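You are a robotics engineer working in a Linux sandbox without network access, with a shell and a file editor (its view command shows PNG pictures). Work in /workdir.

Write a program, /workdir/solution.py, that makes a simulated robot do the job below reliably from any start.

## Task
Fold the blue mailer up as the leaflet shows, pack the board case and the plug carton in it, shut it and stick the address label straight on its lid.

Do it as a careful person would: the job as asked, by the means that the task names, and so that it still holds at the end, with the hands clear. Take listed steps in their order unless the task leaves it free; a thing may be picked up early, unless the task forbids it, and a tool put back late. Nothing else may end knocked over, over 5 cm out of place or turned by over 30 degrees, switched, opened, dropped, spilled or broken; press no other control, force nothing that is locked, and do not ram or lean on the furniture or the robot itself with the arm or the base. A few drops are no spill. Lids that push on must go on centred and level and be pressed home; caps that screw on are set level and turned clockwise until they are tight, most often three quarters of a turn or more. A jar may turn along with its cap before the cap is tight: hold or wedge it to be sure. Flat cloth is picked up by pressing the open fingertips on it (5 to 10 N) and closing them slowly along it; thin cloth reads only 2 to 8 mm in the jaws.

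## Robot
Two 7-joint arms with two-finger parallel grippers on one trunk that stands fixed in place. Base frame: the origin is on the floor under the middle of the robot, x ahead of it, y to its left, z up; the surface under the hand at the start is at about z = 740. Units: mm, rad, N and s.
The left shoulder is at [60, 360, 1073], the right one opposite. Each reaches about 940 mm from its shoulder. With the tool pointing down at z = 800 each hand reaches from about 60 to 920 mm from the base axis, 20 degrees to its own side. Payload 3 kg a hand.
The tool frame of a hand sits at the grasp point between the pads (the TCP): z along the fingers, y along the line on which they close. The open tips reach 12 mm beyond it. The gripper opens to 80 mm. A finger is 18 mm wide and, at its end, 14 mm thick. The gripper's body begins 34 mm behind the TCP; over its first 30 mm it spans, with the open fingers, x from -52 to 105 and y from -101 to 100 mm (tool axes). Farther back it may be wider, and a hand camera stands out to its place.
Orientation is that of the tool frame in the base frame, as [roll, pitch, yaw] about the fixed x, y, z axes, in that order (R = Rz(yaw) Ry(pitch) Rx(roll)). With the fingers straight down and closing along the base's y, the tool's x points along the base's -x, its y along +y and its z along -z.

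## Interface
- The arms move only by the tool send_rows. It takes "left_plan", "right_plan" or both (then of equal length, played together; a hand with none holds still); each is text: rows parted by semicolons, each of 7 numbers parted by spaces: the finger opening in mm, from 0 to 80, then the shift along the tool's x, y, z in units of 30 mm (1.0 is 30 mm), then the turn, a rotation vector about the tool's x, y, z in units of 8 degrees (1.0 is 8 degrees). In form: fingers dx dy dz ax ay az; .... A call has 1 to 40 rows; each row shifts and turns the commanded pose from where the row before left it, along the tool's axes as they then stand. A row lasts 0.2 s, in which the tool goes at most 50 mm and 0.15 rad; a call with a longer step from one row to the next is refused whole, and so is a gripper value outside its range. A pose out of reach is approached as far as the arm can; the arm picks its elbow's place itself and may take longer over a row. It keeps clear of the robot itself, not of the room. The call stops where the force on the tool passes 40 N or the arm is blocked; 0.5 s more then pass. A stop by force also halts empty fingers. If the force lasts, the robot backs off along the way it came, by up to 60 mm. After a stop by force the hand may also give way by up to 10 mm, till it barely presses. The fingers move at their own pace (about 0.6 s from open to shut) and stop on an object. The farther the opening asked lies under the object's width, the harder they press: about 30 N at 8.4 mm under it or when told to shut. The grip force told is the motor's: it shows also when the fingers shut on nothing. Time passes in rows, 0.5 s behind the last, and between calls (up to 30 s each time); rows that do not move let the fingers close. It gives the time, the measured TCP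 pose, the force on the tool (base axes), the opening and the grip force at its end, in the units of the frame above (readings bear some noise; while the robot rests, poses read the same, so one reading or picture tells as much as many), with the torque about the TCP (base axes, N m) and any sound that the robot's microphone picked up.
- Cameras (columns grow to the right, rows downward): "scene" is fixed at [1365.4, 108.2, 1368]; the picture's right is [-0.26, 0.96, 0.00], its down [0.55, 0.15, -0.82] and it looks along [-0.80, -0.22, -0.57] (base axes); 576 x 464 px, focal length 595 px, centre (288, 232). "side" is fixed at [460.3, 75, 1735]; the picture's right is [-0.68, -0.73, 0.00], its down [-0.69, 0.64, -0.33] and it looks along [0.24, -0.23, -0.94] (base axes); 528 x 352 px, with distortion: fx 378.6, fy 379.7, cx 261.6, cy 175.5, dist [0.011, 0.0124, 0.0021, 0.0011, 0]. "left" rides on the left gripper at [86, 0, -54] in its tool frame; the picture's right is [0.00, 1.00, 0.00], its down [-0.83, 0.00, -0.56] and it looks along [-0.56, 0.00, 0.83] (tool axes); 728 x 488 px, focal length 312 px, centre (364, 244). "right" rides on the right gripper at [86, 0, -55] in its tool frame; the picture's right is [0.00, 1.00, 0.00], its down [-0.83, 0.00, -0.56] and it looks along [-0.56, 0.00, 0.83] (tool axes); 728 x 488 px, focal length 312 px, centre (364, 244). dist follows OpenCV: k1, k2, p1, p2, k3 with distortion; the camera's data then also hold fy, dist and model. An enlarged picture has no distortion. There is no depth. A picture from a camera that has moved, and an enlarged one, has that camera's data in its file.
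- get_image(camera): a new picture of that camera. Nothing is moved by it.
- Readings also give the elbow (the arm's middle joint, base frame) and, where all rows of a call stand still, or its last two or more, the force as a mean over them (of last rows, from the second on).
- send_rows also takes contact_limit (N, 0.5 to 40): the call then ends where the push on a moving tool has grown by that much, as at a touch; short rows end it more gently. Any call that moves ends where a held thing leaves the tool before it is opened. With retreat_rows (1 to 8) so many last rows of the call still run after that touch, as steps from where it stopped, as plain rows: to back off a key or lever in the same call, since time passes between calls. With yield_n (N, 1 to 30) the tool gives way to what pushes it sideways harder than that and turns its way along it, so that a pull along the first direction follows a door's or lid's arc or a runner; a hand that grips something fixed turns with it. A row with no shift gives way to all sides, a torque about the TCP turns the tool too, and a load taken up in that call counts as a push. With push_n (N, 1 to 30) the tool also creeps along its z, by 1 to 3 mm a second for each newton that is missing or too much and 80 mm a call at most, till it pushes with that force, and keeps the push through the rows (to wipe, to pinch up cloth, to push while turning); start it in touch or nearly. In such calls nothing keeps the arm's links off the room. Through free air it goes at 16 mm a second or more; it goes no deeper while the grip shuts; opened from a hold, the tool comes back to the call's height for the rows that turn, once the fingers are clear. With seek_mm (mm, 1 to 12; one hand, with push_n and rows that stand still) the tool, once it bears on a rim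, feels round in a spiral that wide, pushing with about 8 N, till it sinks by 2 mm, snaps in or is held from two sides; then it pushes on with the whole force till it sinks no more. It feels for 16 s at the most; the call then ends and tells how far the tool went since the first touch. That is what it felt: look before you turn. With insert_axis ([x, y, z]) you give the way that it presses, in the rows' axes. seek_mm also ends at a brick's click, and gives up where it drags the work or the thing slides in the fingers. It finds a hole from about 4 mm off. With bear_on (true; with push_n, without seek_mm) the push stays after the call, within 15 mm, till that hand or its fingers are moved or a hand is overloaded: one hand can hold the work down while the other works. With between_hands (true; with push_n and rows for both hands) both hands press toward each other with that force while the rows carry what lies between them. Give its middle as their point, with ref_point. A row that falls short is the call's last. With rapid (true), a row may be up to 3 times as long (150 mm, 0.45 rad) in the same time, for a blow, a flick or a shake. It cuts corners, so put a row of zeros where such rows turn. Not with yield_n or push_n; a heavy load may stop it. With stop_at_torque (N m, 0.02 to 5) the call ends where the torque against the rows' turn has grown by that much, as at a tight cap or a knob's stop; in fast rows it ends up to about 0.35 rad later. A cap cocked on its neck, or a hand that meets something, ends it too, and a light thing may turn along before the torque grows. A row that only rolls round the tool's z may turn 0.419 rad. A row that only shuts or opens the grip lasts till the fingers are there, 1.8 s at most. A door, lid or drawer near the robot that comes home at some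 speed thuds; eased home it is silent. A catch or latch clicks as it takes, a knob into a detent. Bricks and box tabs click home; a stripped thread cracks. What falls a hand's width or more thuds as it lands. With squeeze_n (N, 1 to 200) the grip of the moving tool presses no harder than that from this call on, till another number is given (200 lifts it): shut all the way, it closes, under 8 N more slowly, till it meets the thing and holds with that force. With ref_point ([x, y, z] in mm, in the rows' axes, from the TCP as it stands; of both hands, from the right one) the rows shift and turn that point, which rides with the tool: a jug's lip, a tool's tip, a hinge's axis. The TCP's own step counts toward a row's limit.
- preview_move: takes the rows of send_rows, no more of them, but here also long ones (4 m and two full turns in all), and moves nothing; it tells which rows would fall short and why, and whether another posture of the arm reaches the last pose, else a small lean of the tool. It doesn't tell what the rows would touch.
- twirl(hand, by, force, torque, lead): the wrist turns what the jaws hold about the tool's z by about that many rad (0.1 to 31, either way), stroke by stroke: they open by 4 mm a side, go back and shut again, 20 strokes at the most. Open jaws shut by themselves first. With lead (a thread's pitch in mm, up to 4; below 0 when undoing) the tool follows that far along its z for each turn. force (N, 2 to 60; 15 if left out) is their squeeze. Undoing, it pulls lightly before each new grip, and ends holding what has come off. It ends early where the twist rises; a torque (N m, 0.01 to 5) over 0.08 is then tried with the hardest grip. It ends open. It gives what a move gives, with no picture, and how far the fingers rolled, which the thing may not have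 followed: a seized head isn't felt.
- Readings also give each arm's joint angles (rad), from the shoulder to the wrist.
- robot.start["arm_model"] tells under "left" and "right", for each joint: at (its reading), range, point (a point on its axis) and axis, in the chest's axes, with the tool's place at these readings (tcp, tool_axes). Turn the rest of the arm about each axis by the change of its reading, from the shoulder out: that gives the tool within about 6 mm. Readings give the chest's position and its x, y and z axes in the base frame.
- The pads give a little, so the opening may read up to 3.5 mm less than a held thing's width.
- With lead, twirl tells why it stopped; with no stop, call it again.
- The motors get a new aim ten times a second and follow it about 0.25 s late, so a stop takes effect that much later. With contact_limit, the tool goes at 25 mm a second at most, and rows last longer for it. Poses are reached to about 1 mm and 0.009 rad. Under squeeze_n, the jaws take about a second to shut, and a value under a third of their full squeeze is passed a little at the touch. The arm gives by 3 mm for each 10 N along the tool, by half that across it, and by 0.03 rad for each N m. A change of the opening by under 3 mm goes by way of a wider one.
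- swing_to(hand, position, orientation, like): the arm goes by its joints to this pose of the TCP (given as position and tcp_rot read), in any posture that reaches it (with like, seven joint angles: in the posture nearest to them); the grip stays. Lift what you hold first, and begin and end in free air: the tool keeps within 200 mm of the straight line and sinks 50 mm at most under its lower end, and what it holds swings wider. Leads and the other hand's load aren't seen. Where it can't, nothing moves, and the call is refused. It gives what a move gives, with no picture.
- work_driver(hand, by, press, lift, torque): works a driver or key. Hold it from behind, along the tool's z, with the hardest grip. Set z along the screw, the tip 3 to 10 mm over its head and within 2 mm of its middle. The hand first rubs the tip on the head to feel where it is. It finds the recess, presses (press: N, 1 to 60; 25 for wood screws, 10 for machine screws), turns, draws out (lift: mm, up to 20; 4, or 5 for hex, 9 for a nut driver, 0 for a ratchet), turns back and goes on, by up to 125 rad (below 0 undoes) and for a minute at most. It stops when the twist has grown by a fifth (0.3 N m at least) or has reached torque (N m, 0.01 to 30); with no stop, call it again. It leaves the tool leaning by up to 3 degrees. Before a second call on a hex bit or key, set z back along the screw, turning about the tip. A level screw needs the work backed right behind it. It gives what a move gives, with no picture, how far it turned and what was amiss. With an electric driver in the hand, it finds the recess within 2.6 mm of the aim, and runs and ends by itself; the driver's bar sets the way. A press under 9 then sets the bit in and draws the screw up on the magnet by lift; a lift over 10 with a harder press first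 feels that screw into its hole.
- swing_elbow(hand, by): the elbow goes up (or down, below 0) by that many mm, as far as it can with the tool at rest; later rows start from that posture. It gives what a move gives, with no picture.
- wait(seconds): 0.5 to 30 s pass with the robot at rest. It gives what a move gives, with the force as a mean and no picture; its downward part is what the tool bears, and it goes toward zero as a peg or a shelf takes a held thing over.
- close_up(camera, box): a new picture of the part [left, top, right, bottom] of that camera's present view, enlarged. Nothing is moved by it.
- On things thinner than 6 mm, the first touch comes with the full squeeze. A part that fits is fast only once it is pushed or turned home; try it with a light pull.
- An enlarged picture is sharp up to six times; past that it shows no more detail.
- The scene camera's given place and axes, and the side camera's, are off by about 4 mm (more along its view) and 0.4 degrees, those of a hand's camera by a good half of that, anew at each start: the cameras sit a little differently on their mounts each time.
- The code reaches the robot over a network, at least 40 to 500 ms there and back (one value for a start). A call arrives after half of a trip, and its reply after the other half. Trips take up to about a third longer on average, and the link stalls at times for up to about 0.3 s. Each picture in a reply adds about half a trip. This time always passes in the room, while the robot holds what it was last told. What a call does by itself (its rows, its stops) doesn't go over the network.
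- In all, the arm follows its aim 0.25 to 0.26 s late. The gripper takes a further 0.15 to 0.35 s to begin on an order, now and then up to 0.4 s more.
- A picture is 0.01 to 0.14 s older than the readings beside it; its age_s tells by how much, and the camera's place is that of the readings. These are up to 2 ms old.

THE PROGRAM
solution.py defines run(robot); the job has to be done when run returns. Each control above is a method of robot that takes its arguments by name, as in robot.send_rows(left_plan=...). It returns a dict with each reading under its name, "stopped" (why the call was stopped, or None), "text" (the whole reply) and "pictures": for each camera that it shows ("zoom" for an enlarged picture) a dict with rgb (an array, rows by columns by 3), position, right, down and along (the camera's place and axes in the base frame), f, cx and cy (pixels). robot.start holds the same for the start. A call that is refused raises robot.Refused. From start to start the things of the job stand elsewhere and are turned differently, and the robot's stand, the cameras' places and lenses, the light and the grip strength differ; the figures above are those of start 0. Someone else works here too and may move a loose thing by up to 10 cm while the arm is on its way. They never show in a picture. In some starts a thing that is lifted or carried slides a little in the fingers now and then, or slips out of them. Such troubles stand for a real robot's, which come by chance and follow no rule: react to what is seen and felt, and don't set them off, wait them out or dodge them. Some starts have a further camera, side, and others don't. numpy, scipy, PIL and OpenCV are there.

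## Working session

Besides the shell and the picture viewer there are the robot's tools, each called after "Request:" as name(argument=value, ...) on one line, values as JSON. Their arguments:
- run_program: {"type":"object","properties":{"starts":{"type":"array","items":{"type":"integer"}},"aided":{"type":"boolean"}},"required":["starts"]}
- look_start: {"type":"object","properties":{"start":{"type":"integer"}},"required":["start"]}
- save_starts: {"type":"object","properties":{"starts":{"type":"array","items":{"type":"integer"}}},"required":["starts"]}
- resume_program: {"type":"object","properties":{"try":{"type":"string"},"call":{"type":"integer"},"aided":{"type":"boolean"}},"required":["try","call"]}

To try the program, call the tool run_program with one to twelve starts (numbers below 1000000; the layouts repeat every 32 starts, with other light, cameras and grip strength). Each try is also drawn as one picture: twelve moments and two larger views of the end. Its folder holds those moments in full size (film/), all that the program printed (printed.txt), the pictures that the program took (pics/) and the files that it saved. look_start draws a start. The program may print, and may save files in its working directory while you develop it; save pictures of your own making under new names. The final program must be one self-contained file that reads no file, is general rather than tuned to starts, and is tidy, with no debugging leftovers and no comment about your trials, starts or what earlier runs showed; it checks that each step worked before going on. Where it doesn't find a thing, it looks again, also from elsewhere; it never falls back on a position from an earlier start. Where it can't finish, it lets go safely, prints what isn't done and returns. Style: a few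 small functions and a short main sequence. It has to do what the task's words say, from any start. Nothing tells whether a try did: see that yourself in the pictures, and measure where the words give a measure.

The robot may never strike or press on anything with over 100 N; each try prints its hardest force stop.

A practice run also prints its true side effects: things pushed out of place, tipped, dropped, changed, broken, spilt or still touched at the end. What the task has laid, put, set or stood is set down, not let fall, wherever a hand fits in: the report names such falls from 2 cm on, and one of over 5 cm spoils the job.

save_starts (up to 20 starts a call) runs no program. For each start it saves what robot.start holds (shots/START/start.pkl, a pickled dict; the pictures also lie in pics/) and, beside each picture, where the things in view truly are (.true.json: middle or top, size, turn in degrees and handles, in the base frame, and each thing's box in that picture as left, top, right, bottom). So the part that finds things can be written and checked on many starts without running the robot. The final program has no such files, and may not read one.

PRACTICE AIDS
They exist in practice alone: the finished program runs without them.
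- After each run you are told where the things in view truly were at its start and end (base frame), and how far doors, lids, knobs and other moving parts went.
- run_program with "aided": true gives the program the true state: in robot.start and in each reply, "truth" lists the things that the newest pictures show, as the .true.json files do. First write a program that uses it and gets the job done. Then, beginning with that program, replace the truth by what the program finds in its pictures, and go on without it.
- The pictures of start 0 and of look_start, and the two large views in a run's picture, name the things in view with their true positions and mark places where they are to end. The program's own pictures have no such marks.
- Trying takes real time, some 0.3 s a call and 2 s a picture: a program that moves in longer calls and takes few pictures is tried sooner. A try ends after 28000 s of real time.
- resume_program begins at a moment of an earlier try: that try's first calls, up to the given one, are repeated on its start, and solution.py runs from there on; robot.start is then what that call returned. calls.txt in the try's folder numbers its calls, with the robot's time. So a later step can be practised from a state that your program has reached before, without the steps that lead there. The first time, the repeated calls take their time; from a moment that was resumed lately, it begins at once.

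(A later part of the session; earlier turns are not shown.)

```bash
cd /workdir && cat mk && cat dev/core.py && cat dev/job.py
```

```text
#!/bin/bash
cd /workdir; cat dev/core.py dev/job.py dev/dbg.py dev/$1.py > solution.py; python3 -m py_compile solution.py
import re

import cv2
import numpy as np
from scipy.optimize import least_squares
from scipy.spatial.transform import Rotation

HANDS = ('left', 'right')
SHOULDER = {'left': np.array([60., 360, 1073]), 'right': np.array([60., -360, 1073])}
TABLE = 740.0
TIP = 12.0          # the fingertips reach this far beyond the TCP
FINGER = 14.0       # thickness of a finger
ROWS = 24           # rows sent in one call
UP = np.array([0., 0, 1])
GIVE = np.array([.2, .2, .3])      # mm that an arm gives for each newton


class Trouble(Exception):
    """A step did not work."""


def vec(*a):
    return np.array(a, float)


def sin(a):
    return np.sin(np.radians(a))


def cos(a):
    return np.cos(np.radians(a))


def rot(axis, a):
    return Rotation.from_euler(axis, a, degrees=True).as_matrix()


def tool(heading, lean=0, side=0):
    """Fingers down, camera toward heading; the top leans toward the camera and to its right."""
    return rot('z', heading) @ rot('y', lean) @ rot('x', side) @ np.diag([1., -1, -1])


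def split(hand, p, R):
    """Heading (in the wrist's range, so that it can be interpolated) and tilt of a tool pose."""
    axis = np.cross([0, 0, 1], -R[:, 2])
    tilt = axis / (np.linalg.norm(axis) + 1e-12) * np.arctan2(np.linalg.norm(axis), -R[2, 2])
    x = Rotation.from_rotvec(-tilt).apply(R[:, 0])
    back = SHOULDER[hand] - (p - 220 * R[:, 2])
    low = np.degrees(np.arctan2(back[1], back[0])) % 360 - (225 if hand == 'left' else 135)
    return (np.degrees(np.arctan2(x[1], x[0])) - low) % 360 + low, tilt


class Frame:
    """A frame on the table. With side -1 its x is mirrored, so that one routine serves both ends of the box."""

    def __init__(self, origin, yaw, side=1):
        self.o, self.yaw, self.side = vec(*origin), yaw, side
        self.R = rot('z', yaw) * vec(side, 1, 1)

    def mirrored(self, side):
        return Frame(self.o, self.yaw, side)

    def tool_out(self, R):
        return self.R @ R * vec(1, self.side, 1)

    def tool_into(self, R):
        return self.R.T @ R * vec(1, self.side, 1)

    def out(self, p):
        return self.o + np.asarray(p, float) @ self.R.T

    def into(self, p):
        return (np.asarray(p, float) - self.o) @ self.R


class Arms:
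    """Both arms. A pose is (point midway between the fingertips, orientation, opening) in self.frame."""

    def __init__(self, robot):
        self.robot = robot
        self.frame = Frame((0, 0, 0), 0)
        self.now = robot.start if 'left_position' in robot.start else robot.wait(seconds=0.5)
        self.aim = {h: (*self.measured(h), self.now[h + '_grip_width']) for h in HANDS}
        self.off = {h: np.zeros(3) for h in HANDS}      # how far a free hand came to rest beside its aim

    def measured(self, hand):
        R = Rotation.from_euler('xyz', self.now[hand + '_tcp_rot']).as_matrix()
        return vec(*self.now[hand + '_position']) + TIP * R[:, 2], R

    def tip(self, hand):
        return self.frame.into(self.measured(hand)[0])

    def goal(self, hand):
        return self.frame.into(self.aim[hand][0])

    def facing(self, hand):
        return self.frame.tool_into(self.aim[hand][1])

    def force(self, hand):
        return vec(*self.now[hand + '_wrist_force']) @ self.frame.R

    def width(self, hand):
        return self.now[hand + '_grip_width']

    def absolute(self, hand, way):
        """The way's poses in the base frame; what a pose leaves out stays as it was."""
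        poses = [self.aim[hand]]
        for p, R, g in ((*w, None, None, None)[:3] for w in way):
            p0, R0, g0 = poses[-1]
            poses.append((p0 if p is None else self.frame.out(p), R0 if R is None else self.frame.tool_out(R),
                          g0 if g is None else g))
        return poses[1:]

    def steps(self, hand, way, step, turn):
        out = []
        for (p0, R0, _), (p, R, g) in zip([self.aim[hand]] + way, way):
            (h0, t0), (h1, t1) = split(hand, p0, R0), split(hand, p, R)
            swing = abs(h1 - h0) + np.degrees(np.linalg.norm(t1 - t0))
            n = int(max(np.linalg.norm(p - p0) / step, swing / turn)) + 1
            for k in np.arange(1, n + 1) / n:
                Q = Rotation.from_rotvec(t0 + k * (t1 - t0)).as_matrix() @ tool(h0 + k * (h1 - h0))
                out.append((p0 + k * (p - p0), Q, g))
        return out

    def plan(self, hand, poses):
        rows, start = [], (self.aim[hand][0] + self.off[hand], *self.aim[hand][1:])
        for (p0, R0, _), (p, R, g) in zip([start] + poses, poses):
            shift = R0.T @ (p - TIP * R[:, 2] - p0 + TIP * R0[:, 2]) / 30
            turn = Rotation.from_matrix(R0.T @ R).as_rotvec(degrees=True) / 8
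            rows.append(' '.join(f'{x:.5f}' for x in (np.clip(g, 0, 80), *shift, *turn)))
        return ';'.join(rows)

    def arrive(self, hand, poses):
        self.aim[hand] = poses[-1]
        error = self.measured(hand)[0] - poses[-1][0]
        at_rest = len(poses) > 3 and np.allclose(poses[-4][0], poses[-1][0]) and np.linalg.norm(self.force(hand)) < 1.6
        self.off[hand] = .7 * error * (at_rest and 1.2 < np.linalg.norm(error) < 9)

    def play(self, ways, step, turn, retries, options):
        poses = {h: self.steps(h, way, step, turn) for h, way in ways.items()}
        n = max(map(len, poses.values()))
        poses = {h: (p + p[-1:] * n)[:n] for h, p in poses.items()}
        for i in range(0, n, ROWS):
            idle = {h: [self.aim[h]] * 3 for h in HANDS if h not in ways}
            rows = {h + '_plan': self.plan(h, p[i:i + ROWS]) for h, p in poses.items()}
            self.now = self.robot.send_rows(**rows, **options)
            for h, p in poses.items():
                self.arrive(h, p[i:i + ROWS])
            stopped = self.now['stopped']
            short = [h for h in HANDS if stopped or h + ' hand out of reach' in self.now['text']]
            for h in short:
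                self.aim[h], self.off[h] = (*self.measured(h), self.aim[h][2]), np.zeros(3)
            row = i + ROWS
            if short and not stopped:
                retries -= .7
                if retries < 0:
                    raise Trouble('a place is out of reach')
            if stopped:
                for h, way in idle.items():
                    if np.linalg.norm(way[0][0] - self.aim[h][0]) > 1.5:
                        self.play({h: way}, 4, turn, retries - 1, {})
                if 'contact_limit' in options and 'limit at 40' not in stopped:
                    return True
                retries -= .3 if 'left the tool' in stopped else 1
                if retries < 0:
                    raise Trouble('an arm is held up: ' + stopped)
                row, step = i + int((re.findall(r'row (\d+)', stopped) or [1])[0]) - 1, min(step, 10)
            for h in ways:
                self.raise_elbow(h)
            if short and row < n:
                return self.play({h: p[row:] + p[-1:] for h, p in poses.items()}, step, turn, retries, options)
        return False

    def raise_elbow(self, hand):
        """Turning the tool makes the elbow wander sideways; a free hand's elbow is brought back up."""
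        p, R = self.aim[hand][:2]
        across = np.cross(p - 222 * R[:, 2] - SHOULDER[hand], UP)
        aside = (self.now[hand + '_elbow'] - SHOULDER[hand]) @ across / np.linalg.norm(across)
        if abs(aside) > 70 and np.linalg.norm(self.force(hand)) < 5:
            self.now = self.robot.swing_elbow(hand=hand, by=200)
            for h in HANDS if self.now['stopped'] else ():
                self.off[h] = self.measured(h)[0] - self.aim[h][0]

    def move(self, ways, step=40, turn=8, retries=2, **options):
        """Takes each hand through its list of poses; tells whether a touch ended the move.
        A stop by force slackens both arms, so the idle hand takes up its hold again before the move goes on."""
        return self.play({h: self.absolute(h, way) for h, way in ways.items()}, step, turn, retries, options)

    def go(self, hand, *way, **options):
        return self.move({hand: way}, **options)

    def bear(self, hand, force, axes=(1, 1, 1), tries=4, tolerance=2.0):
        """Shifts the hand's aim until it feels that force along the given axes."""
        for _ in range(tries):
            excess = (self.force(hand) - force) * axes
            if np.linalg.norm(excess) < tolerance:
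                return True
            self.go(hand, (self.goal(hand) + excess * GIVE,), (), ())
        return False


HINGE_X, HINGE_Y, HINGE_Z = 93.3, 56.3, 1.5
LID = 60.3
STILL = ((),) * 3
OUTWARD = {'left': 1, 'right': -1}


def stand(arms, hand):
    """Lowers the fingertips until they just touch the table, or to its level where they are past its edge."""
    x, y, _ = arms.goal(hand)
    for z in (.5, -.3, -1.1, -1.9):
        arms.go(hand, ((x, y, z),), *STILL, step=3)
        if arms.force(hand)[2] > 1.6:
            return arms.go(hand, ((x, y, z + (arms.force(hand)[2] - .5) * GIVE[2]),))
    arms.go(hand, ((x, y, z + .8 - arms.tip(hand)[2]),))


def press(arms, hand, height, force):
    arms.go(hand, ((*arms.goal(hand)[:2], height - 1 - force * GIVE[2]),), *STILL, step=4)
    arms.bear(hand, force * UP, axes=(.6, .6, 1), tolerance=3)


def nudge(arms, hand, out, push):
    """Creeps inward until an edge pushes back, apart from the drag of the table under the fingertips."""
    for _ in range(10):
        f = arms.force(hand)
        missing = push + np.clip(f[2], 0, 4) - f @ out
        if missing < 1:
            return True
        arms.go(hand, (arms.goal(hand) - .5 * missing * out + max(0, f[2] - 1.5) * GIVE * UP,), (), ())
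    return False


def lift_edge(arms, hand, out, radius, push, angle, lean=0.0):
    """Raises a flat panel by rubbing its edge upward. The hand stands on the table 5 mm outside the edge.
    The first stroke only leaves the edge standing clear of the table; the second takes it higher up the finger."""
    foot, R = arms.goal(hand), arms.facing(hand)

    def arc(rest, a, slack=0.0):
        tip = Rotation.from_rotvec(np.cross(UP, out) * lean * max(0, a - 15), degrees=True).as_matrix()
        turn = radius * ((cos(a) - cos(rest)) * out + (sin(a) - sin(rest)) * UP)
        return corner + turn + FINGER * tip @ out + slack * out, tip @ R
    for rest, top in ((0, 29), (4, angle)):
        arms.go(hand, (foot - 6 * out,), *STILL, step=3)
        nudge(arms, hand, out, push)
        corner = arms.goal(hand) - FINGER * out
        arms.go(hand, *[arc(rest, a) for a in np.linspace(rest, top, int(top / 4))], step=12)
        if not rest:
            arms.go(hand, *[arc(0, 29 - 3 * k, k) for k in range(1, 8)], (foot + 3 * UP + 3 * out, R), (foot,), step=12)


def crease_back(arms, holder, worker):
    arms.move({worker: [((55, 134, 60), tool(180, 0, 2), 0), ((55, 134, 8),), *STILL],
               holder: [((-20, -74, 60), tool(-90, 22), 60), ((-20, -74, 12),), *STILL]})
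    stand(arms, worker)
    press(arms, holder, 5.5, 14)
    lift_edge(arms, worker, vec(0, 1, 0), 170.8, 5, 84, lean=.4)
    arms.go(worker, ((55, 60, 150),), ((55, 140, 120),), ((55, 150, 60), tool(180, 0, 35)))


def raise_front(arms, holder, worker):
    def finger(y, z):
        return vec(54, y, z) + FINGER * vec(0, cos(35), -sin(35)), tool(180, 0, 35)

    def behind(a):
        r = np.interp(a, (45, 110, 150), (52, 45, 43))
        return finger(HINGE_Y + r * cos(a), HINGE_Z + r * sin(a))
    arms.move({holder: [((-20, -80, 30),), ((10, -80, 100), tool(-90, 14), 76), ((10, 8, 100),), ((10, 8, 56),)],
               worker: [finger(130, 52), finger(92, 50)]}, step=20)
    arms.move({holder: [((10, 10, 26),), ((10, 12, 10),), *STILL], worker: [finger(92, 42), behind(44)]}, step=4)
    press(arms, holder, 4.5, 18)
    arms.go(worker, *[behind(a) for a in range(50, 96, 5)], (), behind(70), behind(44), step=6)
    arms.go(holder, ((10, 12, 12),), ((10, -32, 12), tool(-90, 8)), *STILL, step=10)
    press(arms, holder, 4, 20)
    arms.go(worker, *[behind(a) for a in range(50, 156, 5)], *STILL, step=6)
    arms.robot.wait(seconds=20)
    arms.go(worker, *[behind(a) for a in range(140, 59, -10)], ((54, 125, 90),))
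    arms.go(holder, ((10, -28, 30), tool(-90)), ((10, -28, 200),), ((0, -200, 260),))


def pinch_front(arms, hand, x, lean, z):
    R = tool(180, lean)
    arms.go(hand, ((x - 66 * sin(lean), 60, z + 66), R, 40), ((x, 59, z),), *STILL)
    arms.go(hand, ((x, HINGE_Y, z), R, 0), *STILL)


def let_go(arms, hand):
    """Opens the fingers and draws them back along the tool."""
    arms.go(hand, (None, None, 36), *STILL)
    arms.go(hand, (arms.goal(hand) - 70 * arms.facing(hand)[:, 2],))


def raise_back(arms, holder, worker):
    """The holder presses on a side panel while the worker swings the lid, and with it the back wall, forward."""
    def behind(a):
        R = tool(-90, np.interp(a, (40, 90, 125, 160), (0, 42, 42, 22)))
        r = np.interp(a, (40, 90, 125, 150), (219, 194, 74, 66))
        touch = vec(-20, -HINGE_Y - r * cos(a), HINGE_Z + r * sin(a))
        return touch + 10 * R[:, 0] + np.interp(a, (40, 90), (26, 0)) * R[:, 2], R
    arms.move({holder: [((-196, 40, 150), tool(190, -3, 19), 0), ((-196, 18, 16),), *STILL],
               worker: [((-20, -262, 200), tool(-90), 0), ((-20, -266, 76),)]})
    press(arms, holder, 8, 18)
    arms.go(worker, *[behind(a) for a in np.linspace(28, 90, 12)], step=20)
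    arms.go(worker, *[behind(a) for a in np.linspace(92, 125, 8)], step=20)
    arms.go(worker, *[behind(a) for a in range(128, 150, 3)], *STILL)
    for a in (152, 155, 158, 161, 164):
        arms.go(worker, behind(a), *STILL)
        if arms.force(worker)[2] > 25:
            break
    arms.robot.wait(seconds=25)
    arms.go(worker, *[behind(a) for a in np.linspace(150, 110, 6)], ((-20, -140, 150),), ((-20, -200, 270), tool(-90)), step=25)
    arms.go(holder, ((-196, 24, 60),), ((-170, 70, 120), tool(180)))


def slide(arms, hand, *targets):
    """Slides the box, held by a wall, through the target frames."""
    p, R = arms.goal(hand), arms.facing(hand)
    for target in targets:
        start, end = arms.frame, target.mirrored(arms.frame.side)
        frames = [Frame(start.o + k * (end.o - start.o), start.yaw + k * (end.yaw - start.yaw), end.side)
                  for k in np.linspace(0, 1, 10)]
        arms.frame = end
        arms.go(hand, *[(end.into(f.out(p)), end.tool_into(f.tool_out(R))) for f in frames], *STILL, step=15, turn=5)


def fold_ears(arms, hand):
    back = [((125, -34, 30), tool(-5, 31, -7), 78), ((125, -17, 33), tool(5, 35, 0), 78), ((116, -9, 35), tool(25, 31, 5), 68),
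            ((102, -2, 35), tool(41, 26, 14), 59), ((83, 2, 32), tool(57, 22, 21), 52),
            ((60, -2, 31), tool(73, 23, 23), 48), ((44, -11, 31), tool(84, 24, 24), 48),
            ((31, -25, 30), tool(94, 25, 25), 48)]
    arms.go(hand, ((190, -100, 150), tool(0, 33, -12), 0), ((170, -114, 50),), ((118, -114, 40),), *STILL, step=25)
    arms.go(hand, (None, None, 80), *STILL, ((118, -102, 40),), *STILL, step=5)
    arms.go(hand, ((170, -110, 46),), ((185, -70, 90),), ((170, -36, 50), *back[0][1:]), ((155, -36, 34),), *STILL, step=20)
    arms.go(hand, back[0], *STILL, step=10)
    for b in back[1:]:
        arms.go(hand, b, (), (), step=8, turn=5)
    arms.robot.wait(seconds=4)
    arms.go(hand, *back[-2:3:-1], ((105, 0, 45),), ((135, 10, 110),), ((165, 85, 90), tool(90, 20), 80), step=15)

    def front(a):
        return vec(90 + 47 + 36 * cos(a), HINGE_Y - 36 * sin(a), 30),
    arms.go(hand, front(-60), *STILL)
    arms.go(hand, *[front(a) for a in range(-40, 121, 10)], *STILL, step=5)
    arms.robot.wait(seconds=4)
    arms.go(hand, *[front(a) for a in range(110, 20, -15)], ((175, 30, 90),))


def raise_side(arms, holder, worker):
    """The holder tips the box, so that the worker gets a finger under the side panel's edge and swings it up."""
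    def corner(x, z, side, lean=0, g=0):
        R = tool(90, lean, side)
        return vec(x, 6, z) + (FINGER + g / 2) * R[:, 1], R, g
    p, R = arms.goal(holder), arms.facing(holder)
    pivot, tip = vec(-110, 0, 0), rot('y', -9)
    arms.move({holder: [(pivot + tip @ (arms.tip(holder) - pivot), tip @ R)]}, turn=3)
    arms.move({worker: [corner(222, 110, 22), corner(220, 28, 22), *STILL]})
    arms.go(worker, corner(204, 28, 22), *STILL, step=5)
    arms.move({holder: [(p, R)], worker: [corner(195, 28, 22)]}, step=3, turn=3)
    arms.go(worker, corner(184, 46, 24), corner(171, 60, 26), corner(158, 70, 26), *STILL, step=6)
    arms.go(worker, corner(136, 80, 26), corner(115, 85, 25), corner(93, 88, 22), *STILL, step=6)
    arms.go(worker, corner(72, 95, 18, 10, 35), corner(52, 88, 15, 15, 70), *STILL, step=5)
    arms.go(worker, corner(42, 76, 14, 20, 70), corner(38, 66, 12, 23, 70), *STILL, step=5)


def straddle(arms, hand):
    arms.go(hand, ((88, 6, 47), tool(90, 23, 8)), *STILL, step=4)
    for x, z, side, g in ((77, 47, 4, 46), (80, 39, 0, 37), (83, 34, 0, 28)):
        arms.go(hand, ((x, 6, z), tool(90, 23, side), g), *STILL, step=4)


def lock_side(arms, hand):
    """Pinches the double wall together, rocking it so that the tabs pass over the floor, and presses them home."""
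    for x, side, g in ((84, -6, 24), (86, -6, 17), (87, 0, 14), (88, 6, 11), (89, 12, 6), (90, 0, 6)):
        arms.go(hand, ((x, 6, 33), tool(90, 23, side), g), *STILL, step=4, turn=3)
    arms.go(hand, (None, None, 40), *STILL, ((90, 34, 100),), (None, None, 0), *STILL, ((86, 6, 72),), *STILL)
    for z in range(66, 50, -2):
        arms.go(hand, ((86, 6, z),), *STILL)
        if arms.force(hand)[2] > 15:
            break
    arms.go(hand, ((86, 20, 110),))


def turn_round(arms, hand, *targets):
    arms.go(hand, ((89, 40, 110), tool(90, 16), 36), ((89, 20, 42),), *STILL)
    arms.go(hand, (None, None, 0), *STILL)
    slide(arms, hand, *targets)
    let_go(arms, hand)


def radius(hand, p):
    return np.linalg.norm((p - SHOULDER[hand])[:2])


def draw_nearer(arms, hand, spot, toward):
    """Presses on an item and drags it, until the hand can take it from straight above."""
    def pose(p, z):
        lean = np.interp(radius(hand, p), (770, 800, 840, 880), (8, 12, 25, 38))
        heading = np.degrees(np.arctan2(*(p - SHOULDER[hand])[1::-1]))
        return vec(p[0] - 6 * cos(heading), p[1] - 6 * sin(heading), z), tool(heading, -lean, -10), 0
    line = np.linspace(spot, toward, 60)
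    end = next((p for p in line if radius(hand, p) < 755), toward)
    arms.go(hand, (pose(line[12], 110)[0], *pose(spot, 0)[1:]), pose(spot, 32), *STILL)
    arms.go(hand, pose(spot, 21), *STILL, step=4)
    for p in np.linspace(spot, end, 2 + int(np.linalg.norm(end - spot) / 45)):
        arms.go(hand, pose(p, arms.goal(hand)[2]), *STILL, step=10)
        arms.bear(hand, 6 * UP, axes=UP, tolerance=1.5)
    arms.go(hand, pose(end, 110))


def take(arms, hand, spot, heading):
    R = tool(heading, 4)
    p = spot + 7 * vec(cos(heading), sin(heading), 0)
    arms.go(hand, (p + 30 * UP, R, 80), *STILL)
    arms.go(hand, (p + 7 * UP,), *STILL, step=8)
    arms.go(hand, (None, None, 0), *STILL)
    arms.go(hand, (p + 105 * UP,), *STILL, step=20)


def put_in(arms, hand, x, width):
    side = OUTWARD[hand]
    arms.go(hand, ((side * 255, -170, 105), tool(90, 4)), ((side * 255, 10, 105),), ((x, 10, 105),), ((x, 6, 80),), *STILL, step=30)
    arms.go(hand, ((x, 6, 24),), *STILL, step=10)
    for z in range(20, 8, -2):
        arms.go(hand, ((x, 6, z),), *STILL)
        if arms.force(hand)[2] > 3:
            break
    arms.go(hand, (None, None, width + 9), *STILL)
    arms.go(hand, ((x, 12, 110),), ((side * 255, 10, 130),))


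def fold_wing(arms, hand):
    """With the hand level, the front finger swings the wing round, and the jaws then pinch it flat on the lid."""
    def front_finger(a, g):
        r, corner = (np.interp(a, (0, 90), (38, 44)), FINGER) if a <= 90 else (30, 0)
        return vec(85 + r * cos(a) + 1.5 * sin(a), -54 + r * sin(a) - 1.5 * cos(a) - corner - g / 2, 118), tool(0, 70), g
    arms.go(hand, ((215, -60, 150), tool(0, 35), 36), ((175, -110, 145), tool(0, 50)), ((150, -108, 128), tool(0, 70)), front_finger(-20, 36), *STILL)
    arms.go(hand, *[front_finger(a, 36) for a in range(-10, 91, 10)], *STILL, step=6)
    for a, g in ((105, 35), (120, 31), (135, 26), (150, 20), (165, 13)):
        arms.go(hand, front_finger(a, g), *STILL, step=5)
    arms.go(hand, ((55, -52, 118), None, 0), *STILL)
    arms.robot.wait(seconds=10)
    arms.go(hand, front_finger(130, 34), *STILL, front_finger(100, 40), ((130, -45, 125),), ((165, -40, 135), tool(0, 60)), ((215, -20, 150), tool(0, 30)), step=15)


def flap_point(lid, flap, r):
    """A point on the tuck flap's outer face, r from its crease, and that face's normal."""
    a = lid + flap
    normal = vec(0, -cos(a), sin(a))
    return vec(-28, -55.3 + 109 * sin(lid) + r * sin(a), 61.2 + 109 * cos(lid) + r * cos(a)) + 1.5 * normal, normal


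def on_flap(lid, flap, r, lean=14, side=-12):
    """Pose in which the closed fingertips' rounded edge bears on the tuck flap."""
    (touch, normal), R = flap_point(lid, flap, r), tool(90, lean, side)
    return touch + 4 * normal - 5 * np.sign(normal @ -R[:, 0]) * R[:, 0] + 4 * R[:, 2], R, 0


def under_flap(lid, flap, lean):
    """Pose in which the flap's free edge rests against the side of the closed fingers."""
    R = tool(90, lean, -12)
    return flap_point(lid, flap, 50)[0] + 9 * R[:, 0] + 10 * R[:, 2], R, 0


def swing_lid(arms, holder, worker):
    arms.move({holder: [((150, 0, 120), tool(0, 38), 70), ((95, 0, 72),), *STILL],
               worker: [((-150, -60, 260), tool(90, 0, -25), 0), ((-30, -95, 250),), on_flap(-8, 0, 36, 0, -25), *STILL]})
    press(arms, holder, 61, 22)
    arms.go(worker, *[on_flap(a, 0, 38, 0, -25) for a in range(0, 79, 6)], on_flap(82, 0, 42, 12), *STILL, step=15)


def crease_flap(arms, hand):
    """Bends the flap down over the front wall, then pushes its free edge up and in."""
    arms.go(hand, *[on_flap(88, a, 42, 12) for a in (0, 12, 24, 36, 46)], *STILL, step=4)
    arms.go(hand, under_flap(87, 52, 12), *STILL, step=4)
    for lid, flap, lean in ((80, 70, 12), (70, 86, 14), (62, 92, 16), (56, 98, 18), (50, 112, 20), (46, 124, 22)):
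        arms.go(hand, under_flap(lid, flap, lean), *STILL, step=5)
    arms.robot.wait(seconds=6)
    arms.go(hand, under_flap(51, 100, 18), under_flap(53, 80, 14), under_flap(53, 60, 14), ((-28, 105, 115),), ((-40, 80, 140),), *STILL, step=8)


def tuck_flap(arms, hand):
    """Bends the flap in and draws the lid down by it, until its edge is behind the front wall."""
    for lid, flap in ((53, 55), (54, 75), (54, 90), (54, 105), (53, 119), (60, 119), (66, 118), (69, 115), (71, 112)):
        arms.go(hand, on_flap(lid, flap, 29), *STILL, step=5)
    arms.go(hand, ((-28, 85, 70),), *STILL, step=5)


def press_lid(arms, holder, worker):
    arms.move({holder: [((110, 0, 90),), ((230, -20, 150),)], worker: [((-40, 85, 140),)]})
    arms.go(worker, ((0, 26, 140), tool(90, 4)), ((0, 26, 100),), *STILL, step=15)
    for z in (80, 68, 62, 59, 57, 55):
        arms.go(worker, ((0, 34, z),), *STILL, step=5)
        if arms.force(worker)[2] > 12:
            break
    arms.go(worker, ((0, 40, 140),), ((-200, 40, 150),))


def peel_label(arms, hand):
    """Pinches the label's overhanging end and lifts it off the feeder."""
    arms.go(hand, ((0, 70, 190), tool(180, 0, 50), 26), ((0, 62, 96),), ((0, 56, 80),), *STILL)
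    arms.go(hand, ((0, 42, 77),), ((0, 30, 77),), *STILL, step=8)
    arms.go(hand, ((0, 30, 79), None, 14), *STILL, ((0, 30, 82), None, 0), *STILL)
    arms.go(hand, ((0, 27, 100),), ((0, 22, 120),), ((0, 16, 140),), ((0, 16, 165),), step=6)


def lay_label(arms, holder, worker, x):
    """Lays the label down from its far end on; the worker holds it while the holder's finger slips out from under it."""
    def held(a):
        return (x, -43 + 71 * cos(a), LID + 71 * sin(a)), tool(180, 0, 50)
    arms.go(holder, (vec(0, 0, 40) + held(45)[0], held(45)[1]), *STILL)
    arms.go(holder, held(45), *STILL, step=5)
    arms.go(holder, *[held(a) for a in (38, 31, 24, 17, 11)], *STILL, step=3)
    arms.go(worker, ((x + 170, -70, 130), tool(-40, 36), 0), ((x + 45, -50, 95), tool(-55, 40)), ((x + 8, -26, LID + 14),), *STILL)
    press(arms, worker, LID + 4, 6)
    p, R = arms.goal(holder), arms.facing(holder)
    arms.go(holder, (p - 6 * R[:, 1], R, 12), *STILL)
    arms.go(holder, (p - 6 * R[:, 1] + vec(0, 45, 0),), *STILL, step=4)
    arms.go(holder, ((x - 20, 80, 120),), ((-150, 40, 140), tool(150, -12, 40)), ((-210, -20, 150), tool(150)), ((-230, -20, 150), tool(170, 20)), turn=6)


def rub_label(arms, hand, x):
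    arms.go(hand, (arms.goal(hand) + 15 * UP,), ((x, -32, LID + 12), tool(-90)))
    for y in (-32, -16, 0, 16, 32):
        for g in (0, 32):
            arms.go(hand, ((x, y, LID + 7), None, g), (), ((x, y, LID + 2),), ((x, y, LID - 2.5),), *STILL)
            arms.go(hand, ((x, y, LID + 7),))
    arms.go(hand, ((x, 20, 130),), ((220, 0, 160), tool(0, 20)))
```

```bash
cd /workdir && cat dev/eyes.py && cat dev/vt.py && cat dev/looks.py
```

```text
# ---------------------------------------------------------------- the mailer's shape
# Box frame: origin under the middle of the floor, y toward the front wall. Outlines are those of the flat blank.

def mirror(half):
    return half + [(-x, y) for x, y in half[::-1]]


PANELS = {      # name: the panel it hangs on, a point of its crease, the crease's direction, outline
    'floor': (None, (0, 0), (1, 0), mirror([(93.3, -56.3), (93.3, 56.3)])),
    'front': ('floor', (0, 56.3), (1, 0), mirror([(90, 56.3), (90, 114.5), (11, 114.5), (8, 107), (2, 104)])),
    'back': ('floor', (0, -56.3), (-1, 0), mirror([(90, -116), (90, -56.3)])),
    'lid': ('back', (0, -116), (-1, 0), mirror([(82, -225), (82, -116)])),
    'flap': ('lid', (0, -225), (-1, 0), mirror([(56, -275), (66, -272), (73, -264), (76.5, -252), (76.5, -225)]))}
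for s in (1, -1):
    for name, parent, x, outline in (
            ('front ear', 'front', 90, [(90, 59), (141, 59), (141, 97), (116, 110), (90, 112)]),
            ('back ear', 'back', 90, [(90, -112), (116, -110), (141, -97), (141, -59), (90, -59)]),
            ('wing', 'lid', 82, [(82, -216), (131, -198), (131, -163), (123, -141), (105, -124), (82, -117)]),
            ('side', 'floor', 93.3, [(93.3, -57), (152.4, -57), (152.4, 57), (93.3, 57)]),
            ('rim', ('side', s), 152.4, [(152.4, -57), (158.5, -57), (158.5, 57), (152.4, 57)]),
            ('lining', ('rim', s), 158.5, [(158.5, -53), (214, -50), (214, 50), (158.5, 53)])):
        PANELS[name, s] = (parent, (s * x, 0), (0, -s), [(s * x, y) for x, y in outline[::s]])
CARD = 3.0
CAMERA_DOUBT = {'scene': vec(5, 5, 9, .4, .4, .4), 'left': vec(3, 3, 3, .3, .3, .3), 'right': vec(3, 3, 3, .3, .3, .3)}


def trace(outline):
    """Points along a counterclockwise outline, each with its direction."""
    points, tangents = [], []
    for a, b in zip(outline, np.roll(outline, -1, 0)):
        n = int(np.linalg.norm(b - a) / 5) + 1
        points += [(*(a + (b - a) * (k + .5) / n), CARD / 2) for k in range(n)]
        tangents += [(*(b - a) / np.linalg.norm(b - a), 0)] * n
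    return np.array(points), np.array(tangents)


TRACES = {name: trace(np.array(panel[3], float)) for name, panel in PANELS.items()}
CUTS = np.cumsum([len(points) for points, _ in TRACES.values()])[:-1]


def outlines(shape):
    """Points on all panels' outlines, with tangents and face normals, for the given place and crease angles."""
    placed, parts = {None: (rot('z', shape['yaw']), vec(shape['x'], shape['y'], TABLE))}, []
    for name, (parent, point, axis, _) in PANELS.items():
        turn, point = cv2.Rodrigues(np.radians(shape.get(name, 0)) * vec(*axis, 0))[0], vec(*point, CARD / 2)
        R, t = placed[parent]
        R, t = placed[name] = R @ turn, t + R @ (point - turn @ point)
        points, tangents = TRACES[name]
        parts.append((points @ R.T + t, tangents @ R.T, np.tile(R[:, 2], (len(points), 1))))
    return [np.vstack(column) for column in zip(*parts)]


# ---------------------------------------------------------------- pictures

class View:
    """A picture with its camera; fix corrects the camera's place (mm) and axes (degrees)."""

    def __init__(self, camera, picture, fix=np.zeros(6)):
        self.camera, self.picture = camera, picture
        self.rgb = picture['rgb'].astype(np.float32)
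        self.correct(fix)
        r, g, b = cv2.split(cv2.GaussianBlur(self.rgb, (0, 0), .8))
        self.tint = b - r
        self.blue = ((b > 1.45 * r + 8) & (b > 1.05 * g + 4)).astype(np.float32)
        self.small = self.blue[2::5, 2::5] > 0

    def correct(self, fix):
        axes = np.array([self.picture[k] for k in ('right', 'down', 'along')], float)
        self.origin = self.picture['position'] + fix[:3] @ axes
        self.axes = cv2.Rodrigues(np.radians(fix[3:]))[0] @ axes

    def project(self, points):
        q = (points - self.origin) @ self.axes.T
        return self.picture['f'] * q[..., :2] / np.maximum(q[..., 2:], 2) + (self.picture['cx'] - .5, self.picture['cy'] - .5)

    def shows(self, uv):
        return ((uv >= 0) & (uv <= np.array(self.blue.shape[::-1]) - 1)).all(-1)

    def faces(self, points, normals):
        """The outlines moved to the card's faces that are turned to the camera."""
        return points + CARD / 2 * normals * np.sign(((self.origin - points) * normals).sum(1, keepdims=True))

    def silhouette(self, points, scale=1):
        mask = np.zeros(self.blue[scale // 2::scale, scale // 2::scale].shape, np.uint8)
        uv = np.clip((self.project(points) - scale // 2) / scale, -9000, 9000)
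        for polygon in np.split(np.int32(16 * uv), CUTS):
            cv2.fillPoly(mask, [polygon], 1, shift=4)
        return mask

    def edges(self, shape, reach):
        """Looks across the expected silhouette, up to reach mm, for the place where blue ends.
        Gives the points tried, and for those found their numbers, image points, normals and tolerances."""
        points, tangents, normals = outlines(shape)
        points = self.faces(points, normals)
        uv = self.project(points)
        along = self.project(points + tangents) - uv
        out = along[:, ::-1] * (1, -1) / (np.linalg.norm(along, axis=1, keepdims=True) + 1e-9)
        out *= np.sign((out * (self.project(points + np.cross(tangents, normals)) - uv)).sum(1, keepdims=True))
        depth = (points - self.origin) @ self.axes[2]
        scale = self.picture['f'] / np.maximum(depth, 30)
        mask = self.silhouette(points).astype(np.float32)
        i = np.flatnonzero((depth > 30) & self.shows(uv - 5 * out) & self.shows(uv + 5 * out) & (pick(mask, uv - 3 * out) > .5)
                           & (pick(mask, uv + 2 * out) + pick(mask, uv + (2 + scale[:, None] * 1.5) * out) < .5))
        if not len(i):
            return 0, i, uv[i], out[i], scale[i]
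        offsets = np.linspace(-1, 1, 41) * (reach * scale[i, None] + 2)

        def across(image, shift):
            return pick(image, uv[i, None] + (offsets + shift)[..., None] * out[i, None])
        drop = (across(self.tint, -.7) - across(self.tint, .7)) * (across(self.blue, -3) > .6) * (across(self.blue, 2.5) < .4)
        best = np.argmax(drop * np.hanning(61)[10:51], 1)
        rows, near = np.arange(len(i)), np.abs(offsets - offsets[np.arange(len(i)), best, None]) < 1.5
        shift = (offsets * drop * near).sum(1) / ((drop * near).sum(1) + 1e-9)
        found = drop[rows, best] > 3
        return len(i), i[found], (uv[i] + shift[:, None] * out[i])[found], out[i][found], np.hypot(.4, .4 * scale[i])[found]


def pick(image, uv):
    grid = np.float32(uv).reshape(len(uv), -1, 2)
    return cv2.remap(image, grid, None, cv2.INTER_LINEAR).reshape(uv.shape[:-1] + image.shape[2:])


def mismatch(views, shape):
    """How badly the shape's silhouette covers the blue. Blue that is missing counts less: an arm may hide it."""
    points, cost = outlines(shape)[0], 0
    for view in views:
        drawn = view.silhouette(points, 5) > 0
        cost += ((view.small & ~drawn).sum() + .4 * (drawn & ~view.small).sum()) / max(view.small.sum(), 400)
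    return cost


def rough_fit(views, shape, doubt):
    """Shifts place and angles, in ever smaller steps, while the silhouette gets better."""
    def cost(s):
        return mismatch(views, s) + .004 * sum(abs(s[k] - shape[k]) / doubt[k] for k in doubt)
    best, lowest = shape, cost(shape)
    for step in (4, 2, 1, .5, .25):
        for _ in range(8):
            before = lowest
            for key in doubt:
                for sign in (1, -1):
                    trial = {**best, key: best[key] + sign * step * doubt[key]}
                    if (c := cost(trial)) < lowest:
                        best, lowest = trial, c
            if lowest == before:
                break
    return best


def fine_fit(views, shape, doubt, fixes=None, reaches=(8, 4, 2)):
    """Fits the shape, and with fixes also the cameras, to the blue's edges. Gives it and the share of edges that agree."""
    keys, cameras = list(doubt), list(fixes or ())
    spread = np.concatenate([[doubt[k] for k in keys]] + [CAMERA_DOUBT[c] for c in cameras])

    def unpack(z):
        z = z * spread
        for camera, fix in zip(cameras, z[len(keys):].reshape(-1, 6)):
            fixes[camera] = fix
            for view in views:
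                if view.camera == camera:
                    view.correct(fix)
        return {**shape, **{k: shape[k] + dz for k, dz in zip(keys, z)}}

    def errors(z):
        points, _, normals = outlines(unpack(z))
        return np.concatenate([((view.project(view.faces(points[i], normals[i])) - uv) * out).sum(1) / tolerance
                               for view, (_, i, uv, out, tolerance) in zip(views, found)])
    z = np.zeros(len(spread))
    for reach in reaches:
        found = [view.edges(unpack(z), reach) for view in views]
        z = least_squares(lambda z: np.r_[errors(z), 3 * z], z, loss='cauchy', f_scale=reach / 2, max_nfev=8).x
    return unpack(z), (np.abs(errors(z)) < 2.5).sum() / max(sum(f[0] for f in found), 150)
from looks import *
import time
for f in('core','eyes'): exec(open(f'/workdir/dev/{f}.py').read())
np.set_printoptions(precision=1,suppress=True,linewidth=200)
NAMES={'F':'front','B':'back','L':'lid','T':'flap'}
for n,s in(('l',1),('r',-1)): NAMES.update({'ef'+n:('front ear',s),'eb'+n:('back ear',s),'w'+n:('wing',s),'O'+n:('side',s),'T'+n:('rim',s),'I'+n:('lining',s)})
def true_shape(T):
    t=T['blue mailer']; return dict(x=t['centre'][0],y=t['centre'][1],yaw=t['yaw']%360-180,**{}) | {v:(T[k]['now'] if k in T else 0) for k,v in NAMES.items()}
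def look(run,tag): return [get(f) for f in sorted(glob.glob(f'/workdir/runs/{run}/look*{tag}*.pkl'))]
CAMS=('scene','left','right')
def draw(v,shape,reach=2):
    im=v.rgb.astype('u1').copy(); n,i,uv,out,tol=v.edges(shape,reach); P,_,N=outlines(shape)
    for p in v.project(v.faces(P,N)):
        if abs(p).max()<2000: cv2.circle(im,tuple(np.int32(p*4)),3,(255,0,0),-1,shift=2)
    for p in uv: cv2.circle(im,tuple(np.int32(p*4)),4,(0,255,0),-1,shift=2)
    return im
def calibrate(run):
    L=look(run,'cal')+look(run,'start'); views=[View(c,p[c]) for p,_,_ in L for c in CAMS]; fixes={c:np.zeros(6) for c in CAMS}
    t=time.time(); sh,q=fine_fit(views,true_shape(L[0][1]),dict(x=50,y=50,yaw=10),fixes,(14,8,4,2,2))
    print(run,[round(sh[k],2) for k in('x','y','yaw')],[true_shape(L[0][1])[k] for k in('x','y','yaw')],'q',round(q,2),{c:np.round(f,2).tolist() for c,f in fixes.items()},round(time.time()-t,1))
    return views,sh,fixes
if __name__=='__main__':
    acc=[]
    for run in('052_start0','052_start2','052_start7','052_start12'):
        views,sh,fixes=calibrate(run); P,Tn,N=outlines(sh)
        for v in views:
            if v.camera=='scene': continue
            n,i,uv,out,tol=v.edges(sh,4); F=v.faces(P,N); e=((uv-v.project(F[i]))*out).sum(1); o=np.cross(Tn,N)[i]; k=((v.project(F[i]+o)-v.project(F[i]))*out).sum(1)
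            acc+=[(a,b) for a,b,c in zip(i,e/k,k) if c>.6]
    acc=np.array(acc); P0,T0,N0=outlines(dict(x=0,y=0,yaw=0))
    last=None;row=[]
    for j in range(len(P0)+1):
        if j==len(P0) or last is None or (T0[j]!=T0[last]).any():
            if any(np.isfinite(row)): print(list(PANELS)[np.searchsorted(CUTS,last,'right')],P0[last,:2],P0[j-1,:2],np.array(row)[::max(1,len(row)//7)])
            last=j;row=[]
        m=acc[acc[:,0]==j,1]; row.append(np.median(m) if len(m)>2 else np.nan)
import sys; sys.path.insert(0,'/workdir/dev')
import pickle,glob,cv2,numpy as np
def get(path):
    pics,T,now=pickle.load(open(path,'rb'))
    for p in pics.values(): p['rgb']=cv2.imdecode(p['rgb'],1)
    return pics,T,now
def sheet(ims,cols,w,out='/workdir/dev/a.png'):
    h=int(w*.72); W=np.zeros((h*((len(ims)+cols-1)//cols),w*cols,3),'u1')
    for k,i in enumerate(ims):
        s=min(w/i.shape[1],h/i.shape[0]); i=cv2.resize(i,None,fx=s,fy=s,interpolation=cv2.INTER_AREA if s<1 else cv2.INTER_CUBIC)[:h,:w]
        W[h*(k//cols):h*(k//cols)+i.shape[0],w*(k%cols):w*(k%cols)+i.shape[1]]=i
    cv2.imwrite(out,W[...,::-1])
if __name__=='__main__':
    ims=[]
    for f in sys.argv[2:]:
        pics,T,now=get(glob.glob(f'/workdir/runs/{sys.argv[1]}/look{f}_*')[0]); ims+=[pics[c]['rgb'] for c in('scene','left','right')]
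    sheet(ims,3,600)
```

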